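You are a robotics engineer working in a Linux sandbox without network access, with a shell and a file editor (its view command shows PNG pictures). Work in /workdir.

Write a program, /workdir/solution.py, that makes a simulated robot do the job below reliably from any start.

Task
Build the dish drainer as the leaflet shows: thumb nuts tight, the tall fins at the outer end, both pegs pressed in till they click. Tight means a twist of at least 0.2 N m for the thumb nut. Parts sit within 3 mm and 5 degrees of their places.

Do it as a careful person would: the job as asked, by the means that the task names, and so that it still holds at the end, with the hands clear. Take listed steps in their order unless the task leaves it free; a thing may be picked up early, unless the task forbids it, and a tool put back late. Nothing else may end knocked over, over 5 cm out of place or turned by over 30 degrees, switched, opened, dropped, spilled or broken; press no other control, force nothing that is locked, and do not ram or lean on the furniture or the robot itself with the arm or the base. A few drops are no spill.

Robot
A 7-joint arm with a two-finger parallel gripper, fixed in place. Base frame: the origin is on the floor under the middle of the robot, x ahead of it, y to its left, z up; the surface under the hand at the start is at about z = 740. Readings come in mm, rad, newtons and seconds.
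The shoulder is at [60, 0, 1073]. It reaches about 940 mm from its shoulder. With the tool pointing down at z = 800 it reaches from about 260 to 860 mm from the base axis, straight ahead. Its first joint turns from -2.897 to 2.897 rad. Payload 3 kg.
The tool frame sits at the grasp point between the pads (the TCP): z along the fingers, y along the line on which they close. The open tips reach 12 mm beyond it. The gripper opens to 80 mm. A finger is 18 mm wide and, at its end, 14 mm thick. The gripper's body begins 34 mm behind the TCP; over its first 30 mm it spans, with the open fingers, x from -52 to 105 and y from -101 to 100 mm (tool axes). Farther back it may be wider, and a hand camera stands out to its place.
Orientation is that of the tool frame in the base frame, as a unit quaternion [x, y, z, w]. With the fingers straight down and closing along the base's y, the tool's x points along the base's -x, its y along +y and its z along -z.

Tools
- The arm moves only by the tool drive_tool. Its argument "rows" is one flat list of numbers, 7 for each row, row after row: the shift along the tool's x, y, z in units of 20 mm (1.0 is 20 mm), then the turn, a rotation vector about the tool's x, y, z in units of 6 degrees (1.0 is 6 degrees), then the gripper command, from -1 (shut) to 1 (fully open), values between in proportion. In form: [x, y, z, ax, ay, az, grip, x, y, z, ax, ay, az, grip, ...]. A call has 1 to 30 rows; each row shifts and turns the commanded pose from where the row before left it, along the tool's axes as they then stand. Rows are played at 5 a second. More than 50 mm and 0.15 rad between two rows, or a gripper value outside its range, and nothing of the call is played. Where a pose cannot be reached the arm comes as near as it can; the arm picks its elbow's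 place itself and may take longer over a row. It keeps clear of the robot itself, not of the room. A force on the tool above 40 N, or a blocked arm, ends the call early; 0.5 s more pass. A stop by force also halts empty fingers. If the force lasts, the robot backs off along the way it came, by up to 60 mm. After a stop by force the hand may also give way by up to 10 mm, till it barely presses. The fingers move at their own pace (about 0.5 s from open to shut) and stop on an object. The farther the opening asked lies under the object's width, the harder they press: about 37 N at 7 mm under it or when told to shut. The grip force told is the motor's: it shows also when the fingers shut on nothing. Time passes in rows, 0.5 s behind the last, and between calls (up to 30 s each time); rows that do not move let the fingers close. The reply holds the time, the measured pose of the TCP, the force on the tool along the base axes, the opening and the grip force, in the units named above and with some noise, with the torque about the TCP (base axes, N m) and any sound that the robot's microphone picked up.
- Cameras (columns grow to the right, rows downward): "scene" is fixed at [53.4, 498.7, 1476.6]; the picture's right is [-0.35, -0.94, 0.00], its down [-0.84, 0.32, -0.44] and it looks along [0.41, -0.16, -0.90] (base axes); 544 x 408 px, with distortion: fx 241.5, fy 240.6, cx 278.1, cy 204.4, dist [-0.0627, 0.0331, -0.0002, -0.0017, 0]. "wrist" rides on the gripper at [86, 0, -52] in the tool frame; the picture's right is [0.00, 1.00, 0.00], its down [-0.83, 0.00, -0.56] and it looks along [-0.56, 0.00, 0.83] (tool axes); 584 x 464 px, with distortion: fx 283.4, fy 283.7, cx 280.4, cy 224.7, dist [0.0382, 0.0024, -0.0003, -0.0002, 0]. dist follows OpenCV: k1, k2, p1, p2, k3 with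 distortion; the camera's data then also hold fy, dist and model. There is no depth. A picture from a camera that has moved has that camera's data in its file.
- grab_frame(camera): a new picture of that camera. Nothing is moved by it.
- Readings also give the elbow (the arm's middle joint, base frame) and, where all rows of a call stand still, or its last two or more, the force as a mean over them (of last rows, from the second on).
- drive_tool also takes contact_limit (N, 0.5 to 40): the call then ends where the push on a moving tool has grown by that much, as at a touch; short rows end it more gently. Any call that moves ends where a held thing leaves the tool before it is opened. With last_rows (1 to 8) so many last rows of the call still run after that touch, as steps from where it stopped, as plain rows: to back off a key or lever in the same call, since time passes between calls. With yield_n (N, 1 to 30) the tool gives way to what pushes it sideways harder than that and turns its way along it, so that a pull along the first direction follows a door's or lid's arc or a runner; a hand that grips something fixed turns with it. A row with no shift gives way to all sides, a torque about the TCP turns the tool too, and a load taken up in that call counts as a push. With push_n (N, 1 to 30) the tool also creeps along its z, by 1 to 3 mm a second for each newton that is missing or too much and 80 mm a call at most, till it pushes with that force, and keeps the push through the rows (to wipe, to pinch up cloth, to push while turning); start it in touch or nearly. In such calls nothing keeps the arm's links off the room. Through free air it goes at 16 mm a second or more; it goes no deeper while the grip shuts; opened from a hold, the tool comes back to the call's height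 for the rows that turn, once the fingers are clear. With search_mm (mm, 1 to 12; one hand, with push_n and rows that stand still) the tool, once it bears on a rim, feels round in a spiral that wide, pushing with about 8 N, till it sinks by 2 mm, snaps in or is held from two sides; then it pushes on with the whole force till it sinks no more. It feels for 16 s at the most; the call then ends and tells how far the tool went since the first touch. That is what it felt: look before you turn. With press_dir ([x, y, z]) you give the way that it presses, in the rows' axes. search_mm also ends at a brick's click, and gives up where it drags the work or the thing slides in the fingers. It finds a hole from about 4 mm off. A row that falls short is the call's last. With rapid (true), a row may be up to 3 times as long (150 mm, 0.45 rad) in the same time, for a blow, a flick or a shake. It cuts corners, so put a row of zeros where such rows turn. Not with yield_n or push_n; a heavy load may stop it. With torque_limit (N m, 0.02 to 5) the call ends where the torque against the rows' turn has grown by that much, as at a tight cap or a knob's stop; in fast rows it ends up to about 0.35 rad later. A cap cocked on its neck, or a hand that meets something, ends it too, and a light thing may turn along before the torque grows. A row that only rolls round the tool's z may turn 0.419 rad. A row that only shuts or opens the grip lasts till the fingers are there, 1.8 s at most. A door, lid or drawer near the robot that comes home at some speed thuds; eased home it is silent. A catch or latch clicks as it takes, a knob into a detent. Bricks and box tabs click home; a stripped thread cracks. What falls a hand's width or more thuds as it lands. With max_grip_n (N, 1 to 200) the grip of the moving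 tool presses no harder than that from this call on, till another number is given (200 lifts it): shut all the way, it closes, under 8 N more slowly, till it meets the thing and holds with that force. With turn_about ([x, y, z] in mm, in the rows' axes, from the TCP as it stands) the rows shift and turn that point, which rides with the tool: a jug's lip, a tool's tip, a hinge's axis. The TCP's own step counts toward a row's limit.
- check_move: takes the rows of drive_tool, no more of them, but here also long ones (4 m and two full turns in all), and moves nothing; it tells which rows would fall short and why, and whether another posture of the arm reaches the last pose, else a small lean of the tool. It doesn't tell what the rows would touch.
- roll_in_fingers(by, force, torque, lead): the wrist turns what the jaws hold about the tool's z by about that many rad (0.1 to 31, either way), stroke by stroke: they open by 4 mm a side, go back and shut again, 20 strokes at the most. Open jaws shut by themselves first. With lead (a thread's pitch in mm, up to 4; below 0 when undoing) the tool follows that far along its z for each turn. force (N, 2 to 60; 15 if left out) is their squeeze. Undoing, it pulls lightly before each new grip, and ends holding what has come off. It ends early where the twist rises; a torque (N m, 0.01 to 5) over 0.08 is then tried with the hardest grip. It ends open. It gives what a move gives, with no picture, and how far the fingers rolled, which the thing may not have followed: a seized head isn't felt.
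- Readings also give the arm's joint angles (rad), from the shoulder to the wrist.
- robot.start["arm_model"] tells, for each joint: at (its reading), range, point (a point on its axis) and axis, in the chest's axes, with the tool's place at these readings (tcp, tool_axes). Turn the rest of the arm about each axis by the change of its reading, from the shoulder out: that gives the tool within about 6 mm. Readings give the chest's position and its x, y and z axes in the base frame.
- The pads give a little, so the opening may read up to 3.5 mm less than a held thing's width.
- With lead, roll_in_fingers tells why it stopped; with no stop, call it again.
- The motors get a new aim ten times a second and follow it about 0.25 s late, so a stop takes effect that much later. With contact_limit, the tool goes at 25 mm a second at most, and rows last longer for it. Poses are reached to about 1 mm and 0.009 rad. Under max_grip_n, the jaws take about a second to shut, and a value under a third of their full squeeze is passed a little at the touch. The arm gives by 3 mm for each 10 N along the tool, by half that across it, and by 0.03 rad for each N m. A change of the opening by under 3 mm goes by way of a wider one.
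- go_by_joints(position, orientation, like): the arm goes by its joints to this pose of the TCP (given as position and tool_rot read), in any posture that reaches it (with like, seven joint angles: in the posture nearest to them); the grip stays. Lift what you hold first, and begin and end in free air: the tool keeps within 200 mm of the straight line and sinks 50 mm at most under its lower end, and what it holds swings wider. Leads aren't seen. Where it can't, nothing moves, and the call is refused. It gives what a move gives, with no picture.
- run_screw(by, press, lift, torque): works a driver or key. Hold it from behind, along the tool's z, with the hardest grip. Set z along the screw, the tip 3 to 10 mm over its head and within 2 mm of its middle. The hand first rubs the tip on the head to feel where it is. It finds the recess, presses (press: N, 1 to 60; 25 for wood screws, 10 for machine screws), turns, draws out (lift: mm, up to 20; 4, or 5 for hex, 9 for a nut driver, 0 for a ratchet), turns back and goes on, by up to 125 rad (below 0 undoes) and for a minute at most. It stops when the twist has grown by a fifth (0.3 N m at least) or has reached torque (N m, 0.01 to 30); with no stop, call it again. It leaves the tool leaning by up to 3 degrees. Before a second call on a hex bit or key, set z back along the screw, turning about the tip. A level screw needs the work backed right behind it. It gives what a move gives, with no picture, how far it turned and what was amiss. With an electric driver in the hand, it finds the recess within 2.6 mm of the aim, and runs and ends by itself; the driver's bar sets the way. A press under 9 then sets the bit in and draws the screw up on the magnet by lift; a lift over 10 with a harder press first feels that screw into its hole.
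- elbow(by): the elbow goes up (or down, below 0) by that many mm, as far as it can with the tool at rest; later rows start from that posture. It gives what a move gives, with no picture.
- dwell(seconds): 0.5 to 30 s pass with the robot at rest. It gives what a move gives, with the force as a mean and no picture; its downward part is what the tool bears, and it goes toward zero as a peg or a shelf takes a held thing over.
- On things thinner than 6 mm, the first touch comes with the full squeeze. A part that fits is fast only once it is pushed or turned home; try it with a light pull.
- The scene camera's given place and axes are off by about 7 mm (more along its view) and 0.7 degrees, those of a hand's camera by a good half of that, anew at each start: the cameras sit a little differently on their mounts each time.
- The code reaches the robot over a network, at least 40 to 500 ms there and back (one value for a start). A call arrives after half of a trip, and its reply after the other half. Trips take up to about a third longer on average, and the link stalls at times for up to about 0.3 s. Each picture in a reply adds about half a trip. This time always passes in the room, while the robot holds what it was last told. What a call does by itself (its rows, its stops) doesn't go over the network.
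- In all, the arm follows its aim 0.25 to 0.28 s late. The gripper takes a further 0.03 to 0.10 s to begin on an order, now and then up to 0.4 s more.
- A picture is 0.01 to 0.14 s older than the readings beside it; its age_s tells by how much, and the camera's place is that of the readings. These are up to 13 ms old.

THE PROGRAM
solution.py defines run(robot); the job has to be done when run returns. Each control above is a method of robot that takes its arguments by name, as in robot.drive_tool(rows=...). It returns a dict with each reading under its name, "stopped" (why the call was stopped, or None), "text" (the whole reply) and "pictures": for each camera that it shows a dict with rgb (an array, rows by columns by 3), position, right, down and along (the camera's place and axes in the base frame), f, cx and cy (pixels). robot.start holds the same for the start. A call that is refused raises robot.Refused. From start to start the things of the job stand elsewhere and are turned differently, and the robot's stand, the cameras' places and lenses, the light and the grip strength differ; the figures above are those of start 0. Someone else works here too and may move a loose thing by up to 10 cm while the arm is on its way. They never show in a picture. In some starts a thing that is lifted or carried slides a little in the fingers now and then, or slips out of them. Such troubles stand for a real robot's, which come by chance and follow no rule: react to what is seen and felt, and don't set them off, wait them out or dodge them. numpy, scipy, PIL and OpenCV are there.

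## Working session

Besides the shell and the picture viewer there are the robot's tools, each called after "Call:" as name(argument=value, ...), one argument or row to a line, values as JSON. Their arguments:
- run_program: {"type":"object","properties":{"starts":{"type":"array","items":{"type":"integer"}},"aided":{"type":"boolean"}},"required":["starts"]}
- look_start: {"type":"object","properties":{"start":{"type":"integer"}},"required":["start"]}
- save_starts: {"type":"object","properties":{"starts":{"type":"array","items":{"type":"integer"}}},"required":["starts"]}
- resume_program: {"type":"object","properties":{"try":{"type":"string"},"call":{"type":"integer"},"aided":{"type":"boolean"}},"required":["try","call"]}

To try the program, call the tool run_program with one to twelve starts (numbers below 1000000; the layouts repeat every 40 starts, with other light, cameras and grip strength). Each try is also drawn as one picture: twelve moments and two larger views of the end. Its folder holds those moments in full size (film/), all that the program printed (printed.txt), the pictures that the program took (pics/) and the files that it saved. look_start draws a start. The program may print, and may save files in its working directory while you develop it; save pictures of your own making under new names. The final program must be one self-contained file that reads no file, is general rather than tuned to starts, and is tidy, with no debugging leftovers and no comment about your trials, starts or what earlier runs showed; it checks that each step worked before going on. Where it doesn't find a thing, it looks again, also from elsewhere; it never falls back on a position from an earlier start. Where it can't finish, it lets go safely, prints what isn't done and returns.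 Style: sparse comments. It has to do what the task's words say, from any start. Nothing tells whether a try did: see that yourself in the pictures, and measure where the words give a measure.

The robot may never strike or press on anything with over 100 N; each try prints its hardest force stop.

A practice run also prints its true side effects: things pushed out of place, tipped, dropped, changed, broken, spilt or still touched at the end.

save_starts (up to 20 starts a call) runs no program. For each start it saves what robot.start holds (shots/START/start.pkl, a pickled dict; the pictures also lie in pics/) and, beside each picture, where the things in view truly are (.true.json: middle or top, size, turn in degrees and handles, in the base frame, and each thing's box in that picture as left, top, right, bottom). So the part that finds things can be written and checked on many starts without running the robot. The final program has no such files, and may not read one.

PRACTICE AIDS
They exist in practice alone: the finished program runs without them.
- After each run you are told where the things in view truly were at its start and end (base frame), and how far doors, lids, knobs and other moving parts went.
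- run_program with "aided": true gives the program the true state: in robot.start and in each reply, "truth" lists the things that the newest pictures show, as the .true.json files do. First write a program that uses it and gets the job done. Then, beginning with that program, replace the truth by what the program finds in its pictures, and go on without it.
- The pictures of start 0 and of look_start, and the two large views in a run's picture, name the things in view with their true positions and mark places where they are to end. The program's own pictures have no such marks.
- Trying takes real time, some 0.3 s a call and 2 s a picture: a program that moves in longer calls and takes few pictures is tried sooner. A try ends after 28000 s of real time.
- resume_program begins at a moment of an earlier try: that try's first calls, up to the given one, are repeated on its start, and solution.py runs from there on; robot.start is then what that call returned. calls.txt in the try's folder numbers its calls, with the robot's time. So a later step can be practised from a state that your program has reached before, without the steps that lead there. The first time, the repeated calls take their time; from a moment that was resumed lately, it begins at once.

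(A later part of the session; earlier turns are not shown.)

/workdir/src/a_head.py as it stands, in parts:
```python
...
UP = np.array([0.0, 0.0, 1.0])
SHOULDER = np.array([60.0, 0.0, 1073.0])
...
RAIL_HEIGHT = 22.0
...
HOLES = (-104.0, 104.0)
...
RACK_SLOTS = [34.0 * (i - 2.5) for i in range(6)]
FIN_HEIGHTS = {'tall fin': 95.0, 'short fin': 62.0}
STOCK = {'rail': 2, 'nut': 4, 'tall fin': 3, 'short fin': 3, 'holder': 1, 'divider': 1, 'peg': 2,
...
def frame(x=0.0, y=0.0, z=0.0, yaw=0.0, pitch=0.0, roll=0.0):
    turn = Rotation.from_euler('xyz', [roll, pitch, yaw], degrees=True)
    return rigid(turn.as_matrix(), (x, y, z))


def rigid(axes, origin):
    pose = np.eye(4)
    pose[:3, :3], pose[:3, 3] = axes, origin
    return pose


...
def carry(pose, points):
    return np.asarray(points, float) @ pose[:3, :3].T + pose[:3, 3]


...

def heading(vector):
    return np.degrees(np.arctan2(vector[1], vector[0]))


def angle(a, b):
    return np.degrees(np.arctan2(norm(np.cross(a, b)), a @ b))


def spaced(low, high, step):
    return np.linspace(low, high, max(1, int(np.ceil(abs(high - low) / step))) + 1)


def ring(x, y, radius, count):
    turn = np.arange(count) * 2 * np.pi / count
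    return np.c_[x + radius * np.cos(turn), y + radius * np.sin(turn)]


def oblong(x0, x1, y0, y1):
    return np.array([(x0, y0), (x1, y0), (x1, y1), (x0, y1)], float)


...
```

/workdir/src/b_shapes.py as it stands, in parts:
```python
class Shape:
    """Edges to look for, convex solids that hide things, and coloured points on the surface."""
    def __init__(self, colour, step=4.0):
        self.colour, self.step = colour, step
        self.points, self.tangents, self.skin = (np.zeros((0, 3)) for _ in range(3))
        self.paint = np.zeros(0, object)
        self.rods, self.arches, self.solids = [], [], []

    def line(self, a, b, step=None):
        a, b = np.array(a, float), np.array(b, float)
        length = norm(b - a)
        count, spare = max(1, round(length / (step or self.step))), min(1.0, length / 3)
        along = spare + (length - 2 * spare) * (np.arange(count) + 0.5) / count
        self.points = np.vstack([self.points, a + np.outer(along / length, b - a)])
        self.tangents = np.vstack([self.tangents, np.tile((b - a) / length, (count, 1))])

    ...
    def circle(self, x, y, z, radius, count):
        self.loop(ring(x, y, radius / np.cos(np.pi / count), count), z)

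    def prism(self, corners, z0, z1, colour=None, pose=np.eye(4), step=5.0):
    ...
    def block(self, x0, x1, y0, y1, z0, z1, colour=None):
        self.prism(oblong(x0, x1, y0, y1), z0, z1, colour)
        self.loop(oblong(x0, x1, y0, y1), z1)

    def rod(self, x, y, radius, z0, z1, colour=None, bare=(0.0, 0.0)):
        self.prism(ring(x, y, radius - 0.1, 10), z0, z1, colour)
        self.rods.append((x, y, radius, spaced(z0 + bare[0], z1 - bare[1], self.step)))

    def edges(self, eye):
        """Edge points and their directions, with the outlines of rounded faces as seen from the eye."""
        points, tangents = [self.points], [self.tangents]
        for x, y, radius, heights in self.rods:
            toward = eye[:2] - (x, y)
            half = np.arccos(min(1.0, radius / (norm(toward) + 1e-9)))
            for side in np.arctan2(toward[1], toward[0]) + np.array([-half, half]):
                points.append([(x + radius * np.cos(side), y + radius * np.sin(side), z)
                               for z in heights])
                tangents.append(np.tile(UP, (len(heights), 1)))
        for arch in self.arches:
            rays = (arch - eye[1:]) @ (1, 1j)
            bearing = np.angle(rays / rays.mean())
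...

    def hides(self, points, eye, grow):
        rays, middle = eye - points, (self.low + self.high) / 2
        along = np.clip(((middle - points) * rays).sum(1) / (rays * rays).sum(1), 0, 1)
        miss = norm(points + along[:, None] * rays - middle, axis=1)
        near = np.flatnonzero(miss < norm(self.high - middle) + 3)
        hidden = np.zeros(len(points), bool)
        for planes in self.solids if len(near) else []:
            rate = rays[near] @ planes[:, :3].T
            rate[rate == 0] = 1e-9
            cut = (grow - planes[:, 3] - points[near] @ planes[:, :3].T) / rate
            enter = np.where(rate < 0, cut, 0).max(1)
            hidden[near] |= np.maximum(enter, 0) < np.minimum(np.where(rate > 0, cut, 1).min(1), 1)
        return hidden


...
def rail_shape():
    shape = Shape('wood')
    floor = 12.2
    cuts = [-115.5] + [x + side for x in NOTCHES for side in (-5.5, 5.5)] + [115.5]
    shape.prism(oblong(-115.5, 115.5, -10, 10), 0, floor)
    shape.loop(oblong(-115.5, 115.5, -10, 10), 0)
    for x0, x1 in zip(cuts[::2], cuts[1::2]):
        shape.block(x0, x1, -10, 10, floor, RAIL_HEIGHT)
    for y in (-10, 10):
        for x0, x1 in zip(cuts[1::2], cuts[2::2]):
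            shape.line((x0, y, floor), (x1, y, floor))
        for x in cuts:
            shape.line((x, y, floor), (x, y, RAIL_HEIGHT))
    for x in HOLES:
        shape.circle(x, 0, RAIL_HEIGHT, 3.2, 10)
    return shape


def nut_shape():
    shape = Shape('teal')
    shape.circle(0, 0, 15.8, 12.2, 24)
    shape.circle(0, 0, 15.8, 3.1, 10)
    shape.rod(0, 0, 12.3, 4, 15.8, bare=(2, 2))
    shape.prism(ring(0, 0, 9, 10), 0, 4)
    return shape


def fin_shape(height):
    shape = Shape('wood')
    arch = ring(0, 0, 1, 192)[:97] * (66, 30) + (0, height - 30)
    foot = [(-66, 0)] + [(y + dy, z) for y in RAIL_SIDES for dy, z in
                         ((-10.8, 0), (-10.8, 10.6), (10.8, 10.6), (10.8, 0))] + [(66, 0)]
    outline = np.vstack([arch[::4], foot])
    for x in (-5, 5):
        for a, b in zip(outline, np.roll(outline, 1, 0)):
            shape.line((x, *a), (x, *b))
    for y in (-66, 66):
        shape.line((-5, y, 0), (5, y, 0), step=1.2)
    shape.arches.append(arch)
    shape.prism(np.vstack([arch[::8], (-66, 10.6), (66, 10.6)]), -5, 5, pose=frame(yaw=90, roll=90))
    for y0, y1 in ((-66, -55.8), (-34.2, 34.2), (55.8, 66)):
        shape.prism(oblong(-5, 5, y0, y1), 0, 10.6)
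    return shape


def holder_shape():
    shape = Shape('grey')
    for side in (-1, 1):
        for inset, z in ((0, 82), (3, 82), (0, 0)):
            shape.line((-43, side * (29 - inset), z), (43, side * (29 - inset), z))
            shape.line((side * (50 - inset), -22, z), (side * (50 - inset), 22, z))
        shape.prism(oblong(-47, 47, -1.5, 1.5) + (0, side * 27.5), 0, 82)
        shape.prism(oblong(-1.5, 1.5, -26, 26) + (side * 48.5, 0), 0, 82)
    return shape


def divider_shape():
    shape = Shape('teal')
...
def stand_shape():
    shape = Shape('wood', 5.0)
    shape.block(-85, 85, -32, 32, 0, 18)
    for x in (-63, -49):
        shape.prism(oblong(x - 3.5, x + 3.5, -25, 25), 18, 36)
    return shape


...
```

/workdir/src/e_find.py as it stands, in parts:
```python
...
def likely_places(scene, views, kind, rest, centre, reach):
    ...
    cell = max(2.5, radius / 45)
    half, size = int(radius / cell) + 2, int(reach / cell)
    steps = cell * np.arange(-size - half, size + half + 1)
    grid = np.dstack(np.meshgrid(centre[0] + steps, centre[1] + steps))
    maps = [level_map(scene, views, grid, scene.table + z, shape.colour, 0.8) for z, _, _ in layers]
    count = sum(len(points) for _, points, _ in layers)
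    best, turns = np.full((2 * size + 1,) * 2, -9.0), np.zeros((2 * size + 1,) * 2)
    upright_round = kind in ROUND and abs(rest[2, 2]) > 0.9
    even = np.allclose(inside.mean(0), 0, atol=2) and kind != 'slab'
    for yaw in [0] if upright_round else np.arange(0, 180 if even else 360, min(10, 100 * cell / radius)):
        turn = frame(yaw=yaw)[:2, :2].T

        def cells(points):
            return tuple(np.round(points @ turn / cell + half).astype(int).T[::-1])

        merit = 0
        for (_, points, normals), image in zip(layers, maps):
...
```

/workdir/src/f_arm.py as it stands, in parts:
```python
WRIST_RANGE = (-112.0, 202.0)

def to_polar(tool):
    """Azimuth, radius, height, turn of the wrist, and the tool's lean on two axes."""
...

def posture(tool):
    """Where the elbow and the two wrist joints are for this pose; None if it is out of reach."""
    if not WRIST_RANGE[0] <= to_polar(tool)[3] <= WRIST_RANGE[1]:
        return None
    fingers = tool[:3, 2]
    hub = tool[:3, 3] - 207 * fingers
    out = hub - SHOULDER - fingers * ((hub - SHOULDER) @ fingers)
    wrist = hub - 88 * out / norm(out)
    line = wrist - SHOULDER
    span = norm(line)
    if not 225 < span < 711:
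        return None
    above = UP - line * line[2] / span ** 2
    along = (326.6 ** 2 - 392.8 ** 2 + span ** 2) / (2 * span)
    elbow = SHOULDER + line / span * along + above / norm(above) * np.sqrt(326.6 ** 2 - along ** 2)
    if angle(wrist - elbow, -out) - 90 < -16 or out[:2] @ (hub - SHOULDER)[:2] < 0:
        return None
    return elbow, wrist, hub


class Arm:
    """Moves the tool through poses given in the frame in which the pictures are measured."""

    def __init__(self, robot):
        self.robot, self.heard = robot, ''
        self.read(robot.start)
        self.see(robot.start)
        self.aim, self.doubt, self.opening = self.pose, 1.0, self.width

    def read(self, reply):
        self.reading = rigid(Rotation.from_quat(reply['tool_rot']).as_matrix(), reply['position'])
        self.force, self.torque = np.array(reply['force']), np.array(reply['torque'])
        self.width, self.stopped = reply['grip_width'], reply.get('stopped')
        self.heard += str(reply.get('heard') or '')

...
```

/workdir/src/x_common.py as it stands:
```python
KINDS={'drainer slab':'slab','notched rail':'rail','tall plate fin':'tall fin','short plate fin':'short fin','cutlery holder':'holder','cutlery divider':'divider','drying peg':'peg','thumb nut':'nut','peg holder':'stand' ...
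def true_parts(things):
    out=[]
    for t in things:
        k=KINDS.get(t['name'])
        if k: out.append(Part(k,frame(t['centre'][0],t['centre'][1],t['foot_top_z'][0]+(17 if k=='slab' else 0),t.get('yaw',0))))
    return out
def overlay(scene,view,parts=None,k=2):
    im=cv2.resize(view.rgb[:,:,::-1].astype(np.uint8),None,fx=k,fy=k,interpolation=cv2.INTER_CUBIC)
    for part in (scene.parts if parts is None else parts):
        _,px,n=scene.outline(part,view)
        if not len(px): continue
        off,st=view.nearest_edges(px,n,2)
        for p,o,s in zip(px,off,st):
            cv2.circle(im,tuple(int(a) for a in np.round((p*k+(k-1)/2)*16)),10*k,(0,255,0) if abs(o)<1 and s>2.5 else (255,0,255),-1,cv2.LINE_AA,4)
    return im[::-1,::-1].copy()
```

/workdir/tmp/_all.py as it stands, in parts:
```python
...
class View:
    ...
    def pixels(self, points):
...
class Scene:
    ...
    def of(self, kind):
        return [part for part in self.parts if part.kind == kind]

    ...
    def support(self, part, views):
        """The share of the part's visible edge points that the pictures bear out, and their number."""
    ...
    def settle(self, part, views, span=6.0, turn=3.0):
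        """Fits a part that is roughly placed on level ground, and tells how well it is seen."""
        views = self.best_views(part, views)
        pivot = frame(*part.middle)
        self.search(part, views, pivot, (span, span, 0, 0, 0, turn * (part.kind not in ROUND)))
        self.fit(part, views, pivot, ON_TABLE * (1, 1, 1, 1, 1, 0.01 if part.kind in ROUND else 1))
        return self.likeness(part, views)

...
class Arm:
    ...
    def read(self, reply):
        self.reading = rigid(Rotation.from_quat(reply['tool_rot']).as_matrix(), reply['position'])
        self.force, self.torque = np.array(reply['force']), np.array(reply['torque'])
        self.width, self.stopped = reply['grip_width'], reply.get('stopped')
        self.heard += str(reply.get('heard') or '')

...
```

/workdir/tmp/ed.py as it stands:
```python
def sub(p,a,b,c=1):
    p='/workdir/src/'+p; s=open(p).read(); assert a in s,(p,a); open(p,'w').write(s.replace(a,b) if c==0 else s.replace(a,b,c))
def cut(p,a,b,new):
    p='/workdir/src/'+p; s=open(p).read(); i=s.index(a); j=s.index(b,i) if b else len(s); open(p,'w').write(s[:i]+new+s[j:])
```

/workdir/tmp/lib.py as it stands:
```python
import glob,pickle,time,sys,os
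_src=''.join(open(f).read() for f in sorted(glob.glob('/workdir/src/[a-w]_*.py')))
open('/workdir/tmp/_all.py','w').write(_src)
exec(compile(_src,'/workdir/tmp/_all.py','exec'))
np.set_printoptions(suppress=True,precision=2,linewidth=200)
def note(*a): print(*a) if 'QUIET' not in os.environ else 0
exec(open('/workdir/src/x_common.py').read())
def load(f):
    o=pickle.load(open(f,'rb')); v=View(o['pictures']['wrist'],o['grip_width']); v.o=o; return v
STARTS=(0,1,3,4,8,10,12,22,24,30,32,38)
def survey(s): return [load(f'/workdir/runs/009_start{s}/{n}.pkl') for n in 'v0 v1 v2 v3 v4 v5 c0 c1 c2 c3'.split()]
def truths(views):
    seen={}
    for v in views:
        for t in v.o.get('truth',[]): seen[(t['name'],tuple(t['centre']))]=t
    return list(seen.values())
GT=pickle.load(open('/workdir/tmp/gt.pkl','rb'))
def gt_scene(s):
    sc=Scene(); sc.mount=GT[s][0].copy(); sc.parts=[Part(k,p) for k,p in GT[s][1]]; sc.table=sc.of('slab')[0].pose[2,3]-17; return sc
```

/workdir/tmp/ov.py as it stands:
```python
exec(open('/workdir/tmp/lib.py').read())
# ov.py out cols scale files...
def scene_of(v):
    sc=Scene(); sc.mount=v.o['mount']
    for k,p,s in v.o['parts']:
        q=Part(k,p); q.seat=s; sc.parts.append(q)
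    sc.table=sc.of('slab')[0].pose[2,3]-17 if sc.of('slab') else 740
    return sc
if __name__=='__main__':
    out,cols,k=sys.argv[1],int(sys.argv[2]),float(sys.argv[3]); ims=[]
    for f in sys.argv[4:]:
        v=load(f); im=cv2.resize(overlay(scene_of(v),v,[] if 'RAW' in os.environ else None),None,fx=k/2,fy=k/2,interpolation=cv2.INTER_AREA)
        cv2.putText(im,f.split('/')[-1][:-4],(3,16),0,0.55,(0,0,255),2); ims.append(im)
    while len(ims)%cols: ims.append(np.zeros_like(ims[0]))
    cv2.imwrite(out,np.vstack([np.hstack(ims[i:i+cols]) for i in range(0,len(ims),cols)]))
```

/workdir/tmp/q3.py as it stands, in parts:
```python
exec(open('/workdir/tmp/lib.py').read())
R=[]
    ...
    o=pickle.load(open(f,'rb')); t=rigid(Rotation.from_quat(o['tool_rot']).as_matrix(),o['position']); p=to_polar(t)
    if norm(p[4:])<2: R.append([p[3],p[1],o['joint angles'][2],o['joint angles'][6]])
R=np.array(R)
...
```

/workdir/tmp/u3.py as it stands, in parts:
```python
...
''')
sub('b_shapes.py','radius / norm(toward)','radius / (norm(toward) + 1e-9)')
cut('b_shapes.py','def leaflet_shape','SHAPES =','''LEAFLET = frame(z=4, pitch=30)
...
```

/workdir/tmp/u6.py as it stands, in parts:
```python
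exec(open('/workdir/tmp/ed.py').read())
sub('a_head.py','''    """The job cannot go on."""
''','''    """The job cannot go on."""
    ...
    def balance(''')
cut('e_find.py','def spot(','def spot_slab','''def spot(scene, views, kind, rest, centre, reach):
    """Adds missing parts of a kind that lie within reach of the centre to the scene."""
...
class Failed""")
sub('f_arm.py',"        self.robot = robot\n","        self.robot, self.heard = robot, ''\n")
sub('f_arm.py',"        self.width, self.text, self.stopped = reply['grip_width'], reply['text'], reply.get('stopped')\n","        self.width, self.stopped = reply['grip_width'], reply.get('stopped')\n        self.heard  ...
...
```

View /workdir/tmp/o1.png

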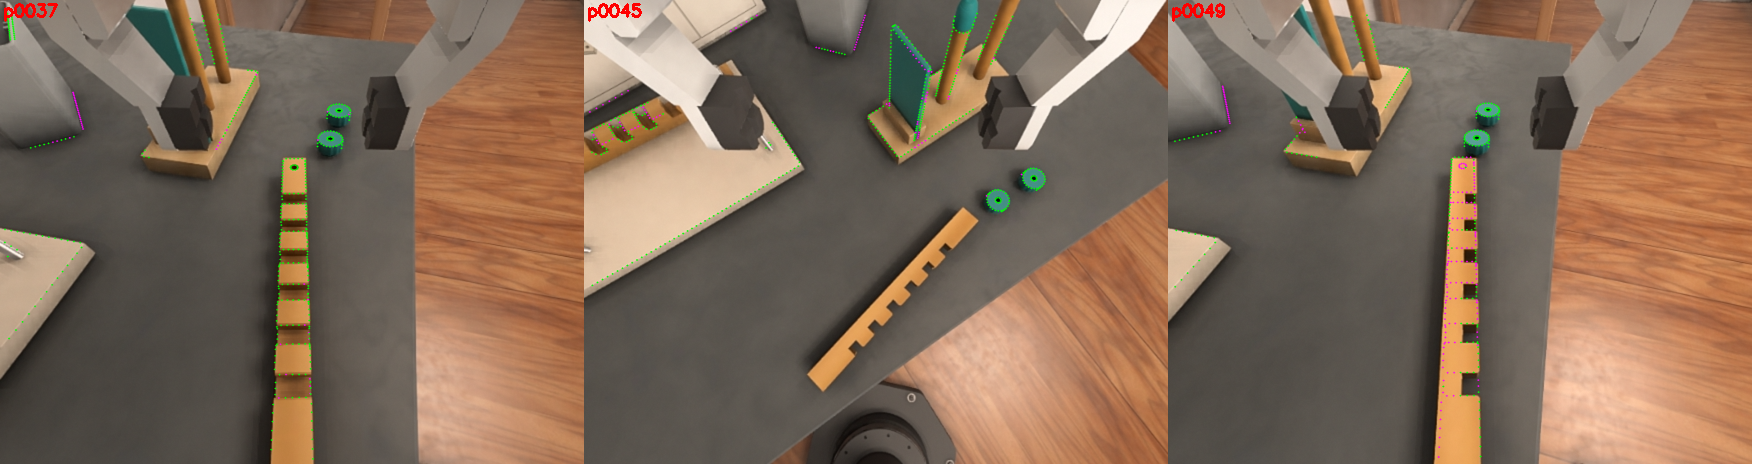

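```bash
cd /workdir; cp -r src tmp/src_v1; cat > tmp/e8.py <<'E'
exec(open('/workdir/tmp/ed.py').read())
P='b_shapes.py'
sub(P,"self.rods, self.arches, self.solids = [], [], []","self.curves, self.solids = [], []")
cut(P,"    def rod(self","    def hides",'''    def rod(self, x, y, radius, z0, z1, colour=None, bare=(0.0, 0.0)):
        self.prism(ring(x, y, radius - 0.1, 10), z0, z1, colour)
        self.curves.append((ring(x, y, radius, 60), spaced(z0 + bare[0], z1 - bare[1], self.step), frame()))

    def edges(self, eye):
        """Edge points and their directions, with the outlines of curved faces as seen from the eye."""
        points, tangents = [self.points], [self.tangents]
        for profile, heights, pose in self.curves:
            rays = (profile - (eye @ pose[:3, :3])[:2]) @ (1, 1j)
            bearing = np.angle(rays / (rays.mean() + 1e-9))
            for end in (bearing.argmin(), bearing.argmax()) if np.ptp(bearing) < 2.8 else ():
                points.append(carry(pose, np.c_[np.tile(profile[end], (len(heights), 1)), heights]))
                tangents.append(np.tile(pose[:3, 2], (len(heights), 1)))
        return np.vstack(points), np.vstack(tangents)

''')
sub(P,"""            shape.line((x, y, floor), (x, y, RAIL_HEIGHT))
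    for x in HOLES:
        shape.circle(x, 0, RAIL_HEIGHT, 3.2, 10)
""","""            shape.line((x, y, floor * (abs(x) < 100)), (x, y, RAIL_HEIGHT))
    for x, z in itertools.product(HOLES, (0, RAIL_HEIGHT)):
        shape.circle(x, 0, z, 3.2, 10)
""")
cut(P,"def nut_shape","def fin_shape",'''def nut_shape():
    shape = Shape('teal')
    for z, radius, count in ((15.8, 12.2, 24), (15.8, 3.1, 10), (4, 12.2, 24), (0, 9, 18), (0, 3.1, 10)):
        shape.circle(0, 0, z, radius, count)
    shape.rod(0, 0, 12.3, 4, 15.8, bare=(2, 2))
    shape.rod(0, 0, 9, 0, 4, bare=(1, 1))
    return shape


''')
sub(P,"""    shape.arches.append(arch)
    shape.prism(np.vstack([arch[::8], (-66, 10.6), (66, 10.6)]), -5, 5, pose=frame(yaw=90, roll=90))
""","""    upright = frame(yaw=90, roll=90)
    shape.curves.append((np.vstack([arch, (-66, 0), (66, 0)]), np.linspace(-4, 4, 7), upright))
    shape.prism(np.vstack([arch[::8], (-66, 10.6), (66, 10.6)]), -5, 5, pose=upright)
""")
sub(P,"""        shape.prism(oblong(-1.5, 1.5, -26, 26) + (side * 48.5, 0), 0, 82)
""","""        shape.prism(oblong(-1.5, 1.5, -26, 26) + (side * 48.5, 0), 0, 82)
    shape.prism(oblong(-47, 47, -26, 26), 0, 3, step=8.0)
    corners = np.vstack([ring(x, y, 7, 32) for x, y in oblong(-43, 43, -22, 22)])
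    shape.curves.append((corners, spaced(4, 78, 5), frame()))
""")
sub(P,"""        shape.prism(oblong(x - 3.5, x + 3.5, -25, 25), 18, 36)
""","""        shape.block(x - 3.5, x + 3.5, -25, 25, 18, 36)
    for x in STAND_HOLES:
        shape.circle(x, 0, 18, 5.6, 16)
""")
sub('a_head.py',"FIN_HEIGHTS =","STAND_SLOT, STAND_HOLES = -56.0, (0.0, 56.0)\nFIN_HEIGHTS =")
E
python3 tmp/e8.py; cat tmp/zoom.py | head -20; export OMP_NUM_THREADS=1; cat > tmp/t1.py <<'E'
__name__='x'; exec(open('/workdir/tmp/ov.py').read())
def crop(sc,v,p,r=70,k=5):
    im=overlay(sc,v,[p],k)[::-1,::-1]; c=v.pixels(carry(inv(v.tool@sc.mount),p.middle))*k
    return cv2.resize(cv2.getRectSubPix(np.ascontiguousarray(im),(int(2*r*k),int(2*r*k)),tuple(map(float,c)))[::-1,::-1],(560,560),interpolation=cv2.INTER_AREA)
if len(sys.argv)==1:
  ims=[]
  L=open('runs/019_start50/log.txt').read().splitlines()
  def pics(kind,n):
    i=[k for k,l in enumerate(L) if 'pick '+kind in l][n]; return [l.split('[')[1][:5] for l in L[i:i+30] if '[p' in l]
  for f,kind,r in (('p0526','stand',150),(pics('nut',0)[0],'nut',40),(pics('nut',0)[1],'nut',70),(pics('nut',0)[2],'nut',50),(pics('holder',0)[0],'holder',130),(pics('holder',0)[1],'holder',200)):
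    v=load(f'runs/019_start50/{f}.pkl'); sc=scene_of(v); p=min(sc.of(kind),key=lambda p:norm(p.middle-v.tool[:3,3]))
    print(kind,sc.support(p,[v]),end=' '); 
    if v.o['held'] is None: sc.settle(p,[v],2,1)
    print(sc.support(p,[v])); ims.append(crop(sc,v,p,r,3))
  cv2.imwrite('tmp/o1.png',np.vstack([np.hstack(ims[:3]),np.hstack(ims[3:])]))
E
python3 tmp/t1.py
```

```text
exec(open('/workdir/tmp/ov.py').read().split("if __name__")[0])
# zoom.py out k u0 u1 v0 v1 files (flipped coordinates)
out,k=sys.argv[1],int(sys.argv[2]);u0,u1,v0,v1=map(int,sys.argv[3:7]);ims=[]
for f in sys.argv[7:]:
    V=load(f); sc=scene_of(V); im=overlay(sc,V,[] if 'RAW' in os.environ else [sc.parts[V.o['held']]] if V.o['held'] is not None else None,k=k)[k*v0:k*v1,k*u0:k*u1].copy()
    cv2.putText(im,f.split('/')[-1][:-4],(3,16),0,0.55,(0,0,255),2); ims.append(im)
cv2.imwrite(out,np.hstack(ims))
stand (np.float64(0.5422535211267606), 142) (np.float64(0.7183098591549296), 142)
nut (np.float64(0.9433962264150944), 53) (np.float64(0.9245283018867925), 53)
nut (np.float64(0.5121951219512195), 41) (np.float64(0.5121951219512195), 41)
nut (np.float64(0.75), 52) (np.float64(0.9423076923076923), 52)
holder (np.float64(0.5534591194968553), 159) (np.float64(0.6530612244897959), 147)
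holder (np.float64(0.49635036496350365), 137) (np.float64(0.49635036496350365), 137)
```

View /workdir/tmp/o1.png

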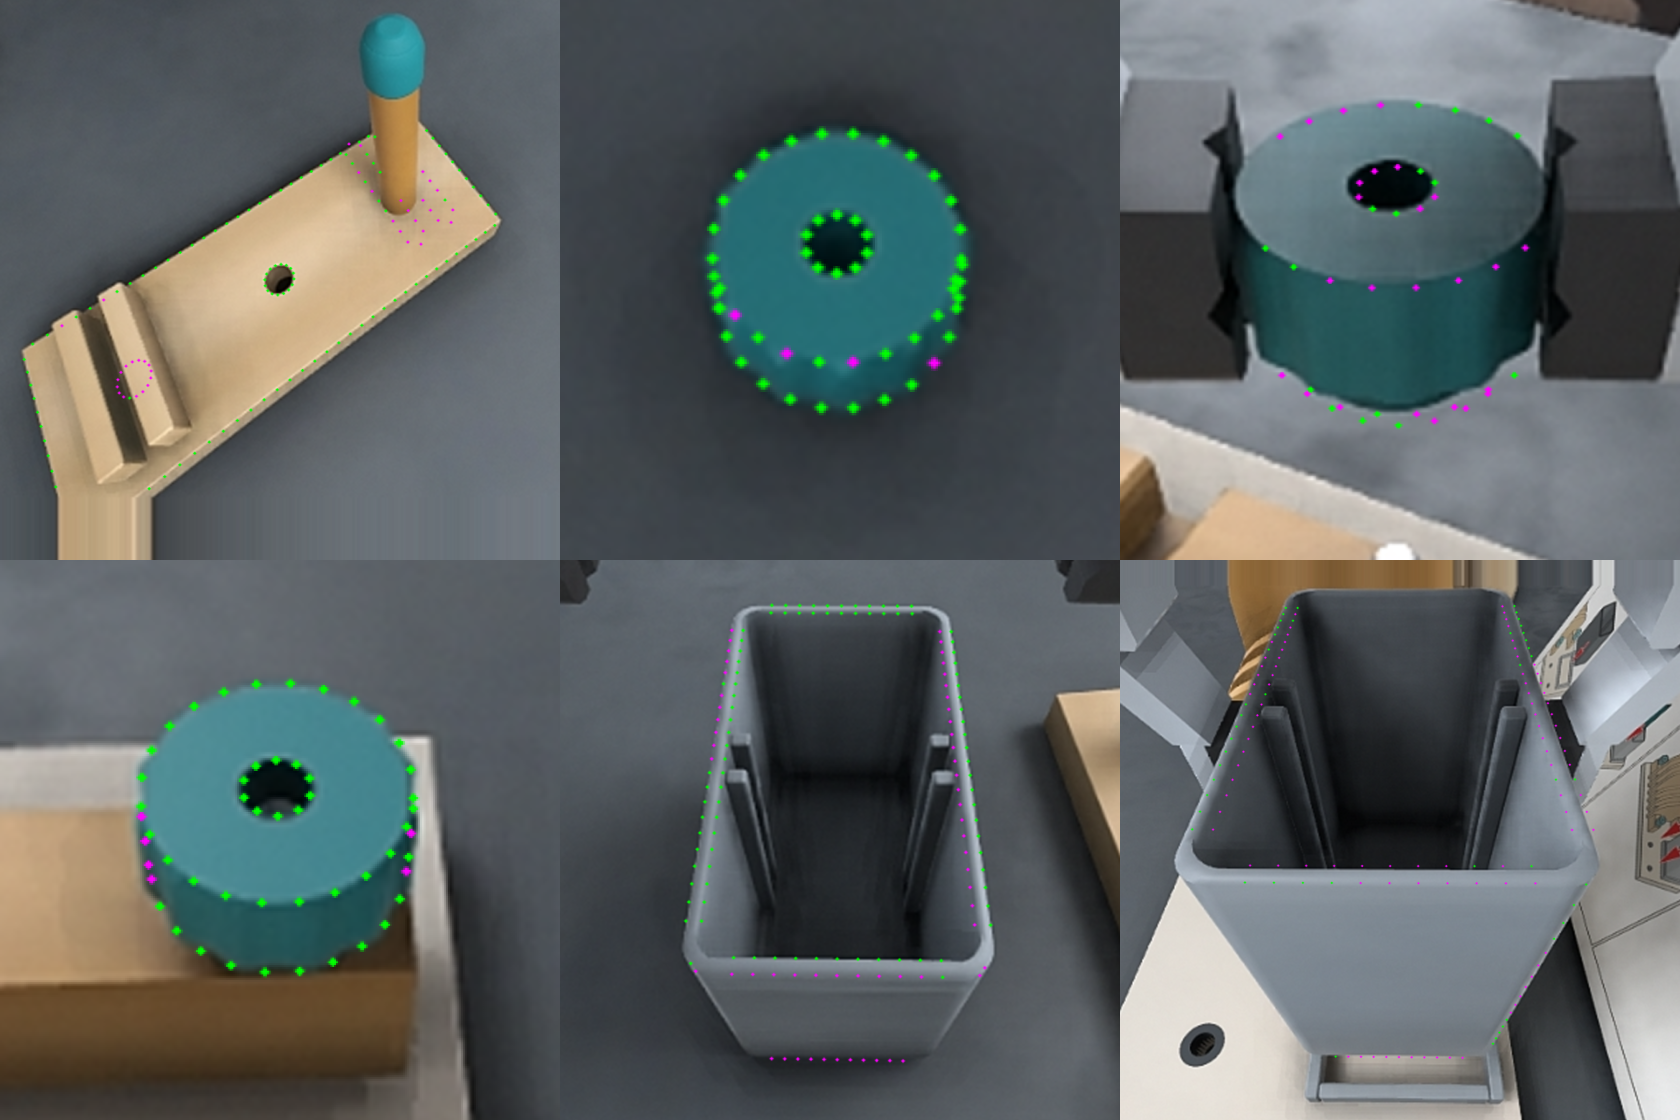

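```bash
cd /workdir; cat > tmp/e8.py <<'E'
exec(open('/workdir/tmp/ed.py').read())
sub('e_find.py',"kind != 'slab'","kind not in ('slab', 'stand')")
sub('a_head.py',"def heading(","def unit(vector):\n    return vector / (norm(vector) + 1e-9)\n\n\ndef cross(a, b):\n    return np.array([a[1] * b[2] - a[2] * b[1], a[2] * b[0] - a[0] * b[2], a[0] * b[1] - a[1] * b[0]])\n\n\ndef heading(")
sub('a_head.py',"norm(np.cross(a, b))","norm(cross(a, b))")
sub('f_arm.py',"WRIST_RANGE = (-112.0, 202.0)","WRIST_RANGE = (-100.0, 175.0)")
cut('f_arm.py',"def posture","class Arm",'''def posture(tool):
    """Where the elbow and the two wrist joints are for this pose; None if it is out of reach."""
    fingers = tool[:3, 2]
    hub = tool[:3, 3] - 207 * fingers - SHOULDER
    left = unit(cross(UP, hub))
    out = unit(cross(fingers, left))
    for _ in range(3):
        wrist = hub - 88 * out
        span, left = np.clip(norm(wrist), 200, 718), unit(cross(UP, wrist))
        along = (326.6 ** 2 - 392.8 ** 2 + span ** 2) / (2 * span)
        elbow = unit(wrist) * along + cross(unit(wrist), left) * np.sqrt(326.6 ** 2 - along ** 2)
        forearm = unit(wrist - elbow + 0.215 * cross(left, wrist - elbow))
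        hinge = cross(forearm, fingers)
        hinge = hinge * (1 if hinge @ left > -0.25 * norm(hinge) else -1) + 0.1 * left
        out = unit(cross(fingers, hinge))
    bend = np.degrees(np.arctan2(forearm @ out, forearm @ fingers))
    turn = np.degrees(np.arctan2(-tool[:3, 0] @ cross(out, fingers), -tool[:3, 0] @ out))
    if not (225 < norm(wrist) < 711 and -25 < bend < 165
            and WRIST_RANGE[0] <= (turn + 135) % 360 - 135 <= WRIST_RANGE[1]):
        return None
    return SHOULDER + elbow, SHOULDER + wrist, SHOULDER + hub


''')
E
python3 tmp/e8.py; export OMP_NUM_THREADS=1; cat > tmp/t2.py <<'E'
exec(open('/workdir/tmp/lib.py').read())
s=open('/workdir/src/f_arm.py').read(); s=s[s.index('def posture'):s.index('class Arm')].replace("    if not (225","    return bend,turn,np.degrees(np.arccos(np.clip(unit(cross(out,fingers))@left,-1,1))),norm(wrist)\n    if not (225"); exec(s)
rows=[]
for f in sorted(glob.glob('/workdir/runs/019_start5[01]/p0*.pkl'))[::3]:
    o=pickle.load(open(f,'rb')); T=rigid(Rotation.from_quat(o['tool_rot']).as_matrix(),o['position']); q=np.degrees(o['joint angles'])
    print(np.round(to_polar(T)[1:]),np.round(posture(T)),'q3 %.0f q5 %.0f q6 %.0f -q7 %.0f'%(q[2],q[4],q[5],-q[6]))
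t=time.time(); [posture(T) for _ in range(1000)]; print(time.time()-t)
E
python3 tmp/t2.py
```

```text
[ 439. 1090.    0.   -0.   10.] [ 75.   0.   0. 454.] q3 1 q5 0 q6 74 -q7 0
[ 440. 1090.   -0.   -0.   10.] [ 75.  -0.   0. 456.] q3 -39 q5 -10 q6 76 -q7 -9
[564. 962. -72.   5.   2.] [ 50. -67.   6. 492.] q3 -24 q5 12 q6 51 -q7 -62
[565. 962.  72.  -5.   2.] [ 50.  67.   6. 493.] q3 -17 q5 -2 q6 50 -q7 70
[526. 836.  90.  -0.  -0.] [ 28.  89.   0. 439.] q3 -6 q5 4 q6 28 -q7 92
[616. 836.  90.   0.  -0.] [ 36.  90.   1. 528.] q3 -6 q5 6 q6 36 -q7 94
[537. 856. 166.  -0.  -0.] [ 31. 166.   0. 449.] q3 -2 q5 1 q6 31 -q7 167
[624. 856. 116.  -0.  -0.] [ 39. 116.   0. 536.] q3 -4 q5 3 q6 39 -q7 118
[535. 856. 180.   0.  -0.] [ 31. 180.   0. 446.] q3 -3 q5 2 q6 31 -q7 181
[622. 857. 130.   0.   0.] [ 39. 130.   0. 534.] q3 -8 q5 6 q6 40 -q7 134
[569. 910. -10.  -1.   0.] [ 41. -11.   1. 483.] q3 -28 q5 12 q6 42 -q7 -2
[570. 912.  -5.  -0.   1.] [ 42.  -5.   0. 487.] q3 -28 q5 13 q6 43 -q7 4
[561. 900.  -2.   0.  -5.] [ 32.  -1.   0. 456.] q3 -28 q5 14 q6 33 -q7 9
[568. 873.   2.   9.   0.] [ 38.  13.  13. 484.] q3 -23 q5 27 q6 41 -q7 23
[569. 871.   4.   7.   1.] [ 38.  13.  10. 484.] q3 -25 q5 26 q6 41 -q7 24
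[573. 870.   7.   7.   1.] [ 38.  16.  10. 489.] q3 -28 q5 28 q6 42 -q7 28
[635. 862. 108.  -0.  -0.] [ 41. 108.   0. 547.] q3 -17 q5 13 q6 42 -q7 116
[636. 960.  18.   0.   0.] [ 53.  18.   0. 557.] q3 -34 q5 17 q6 55 -q7 29
[548. 896.  16.   0.   0.] [ 38.  16.   0. 462.] q3 -32 q5 15 q6 39 -q7 27
[574. 897.  23.  -0.  -0.] [ 40.  23.   0. 487.] q3 -31 q5 17 q6 41 -q7 35
[ 609. 1028.    0.   -0.   22.] [ 91.   0.   0. 631.] q3 -20 q5 8 q6 91 -q7 6
[ 640. 1039.    0.   -0.   22.] [ 96.   0.   0. 664.] q3 -21 q5 10 q6 96 -q7 6
[ 439. 1089.   -0.    0.   10.] [ 74.  -0.   0. 454.] q3 -12 q5 -3 q6 74 -q7 -3
[ 440. 1087.    0.   -0.   10.] [ 74.  -0.   0. 454.] q3 29 q5 6 q6 75 -q7 6
[629. 942.  -0.   0.  28.] [ 92.  -0.   0. 655.] q3 14 q5 -8 q6 92 -q7 -5
[525. 879.  38.  -0.   0.] [ 34.  38.   0. 437.] q3 25 q5 -12 q6 34 -q7 30
[352. 882.  67.  -0.   0.] [ 26.  67.   0. 264.] q3 13 q5 5 q6 26 -q7 71
[487. 880.  21.   0.  -0.] [ 31.  21.   0. 399.] q3 31 q5 -10 q6 31 -q7 14
[600. 833. 115.   1.   0.] [ 35. 116.   1. 514.] q3 14 q5 -12 q6 35 -q7 107
[676. 833.  30.   0.  -0.] [ 43.  30.   0. 588.] q3 1 q5 -0 q6 43 -q7 30
[464. 878.  13.   0.  -0.] [ 29.  13.   0. 376.] q3 -33 q5 8 q6 30 -q7 19
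[449. 881.  34.  -0.  -0.] [ 29.  34.   0. 360.] q3 -23 q5 3 q6 29 -q7 36
[729. 899. -11.   0.   0.] [ 57. -11.   0. 643.] q3 -19 q5 15 q6 58 -q7 -3
[734. 901. -14.  -0.   0.] [ 58. -14.   0. 648.] q3 -17 q5 14 q6 59 -q7 -7
[768. 897. -21.  -0.  -0.] [ 63. -21.   0. 680.] q3 -12 q5 11 q6 64 -q7 -16
[724. 879.  -8.  -0.   0.] [ 54.  -8.   0. 637.] q3 -15 q5 13 q6 55 -q7 -2
[744. 880. -16.  -0.  -0.] [ 57. -16.   0. 656.] q3 -14 q5 12 q6 58 -q7 -10
[754. 882. -19.  -0.   0.] [ 59. -19.   0. 666.] q3 -12 q5 11 q6 60 -q7 -13
[709. 879.  67.  -0.   0.] [ 52.  67.   0. 621.] q3 -19 q5 16 q6 53 -q7 76
[477. 912.  22.   0.   0.] [ 35.  22.   0. 392.] q3 -37 q5 4 q6 36 -q7 25
[533. 920.  16.   0.   0.] [ 40.  17.   0. 448.] q3 -41 q5 14 q6 41 -q7 26
[501. 918.  25.  -0.  -0.] [ 37.  25.   0. 416.] q3 -37 q5 7 q6 38 -q7 30
[ 563. 1031.  -58.    3.    2.] [ 59. -55.   4. 511.] q3 -14 q5 6 q6 59 -q7 -54
[ 515. 1040.  -58.    4.    2.] [ 59. -55.   4. 469.] q3 -13 q5 3 q6 59 -q7 -55
0.1514754295349121
```

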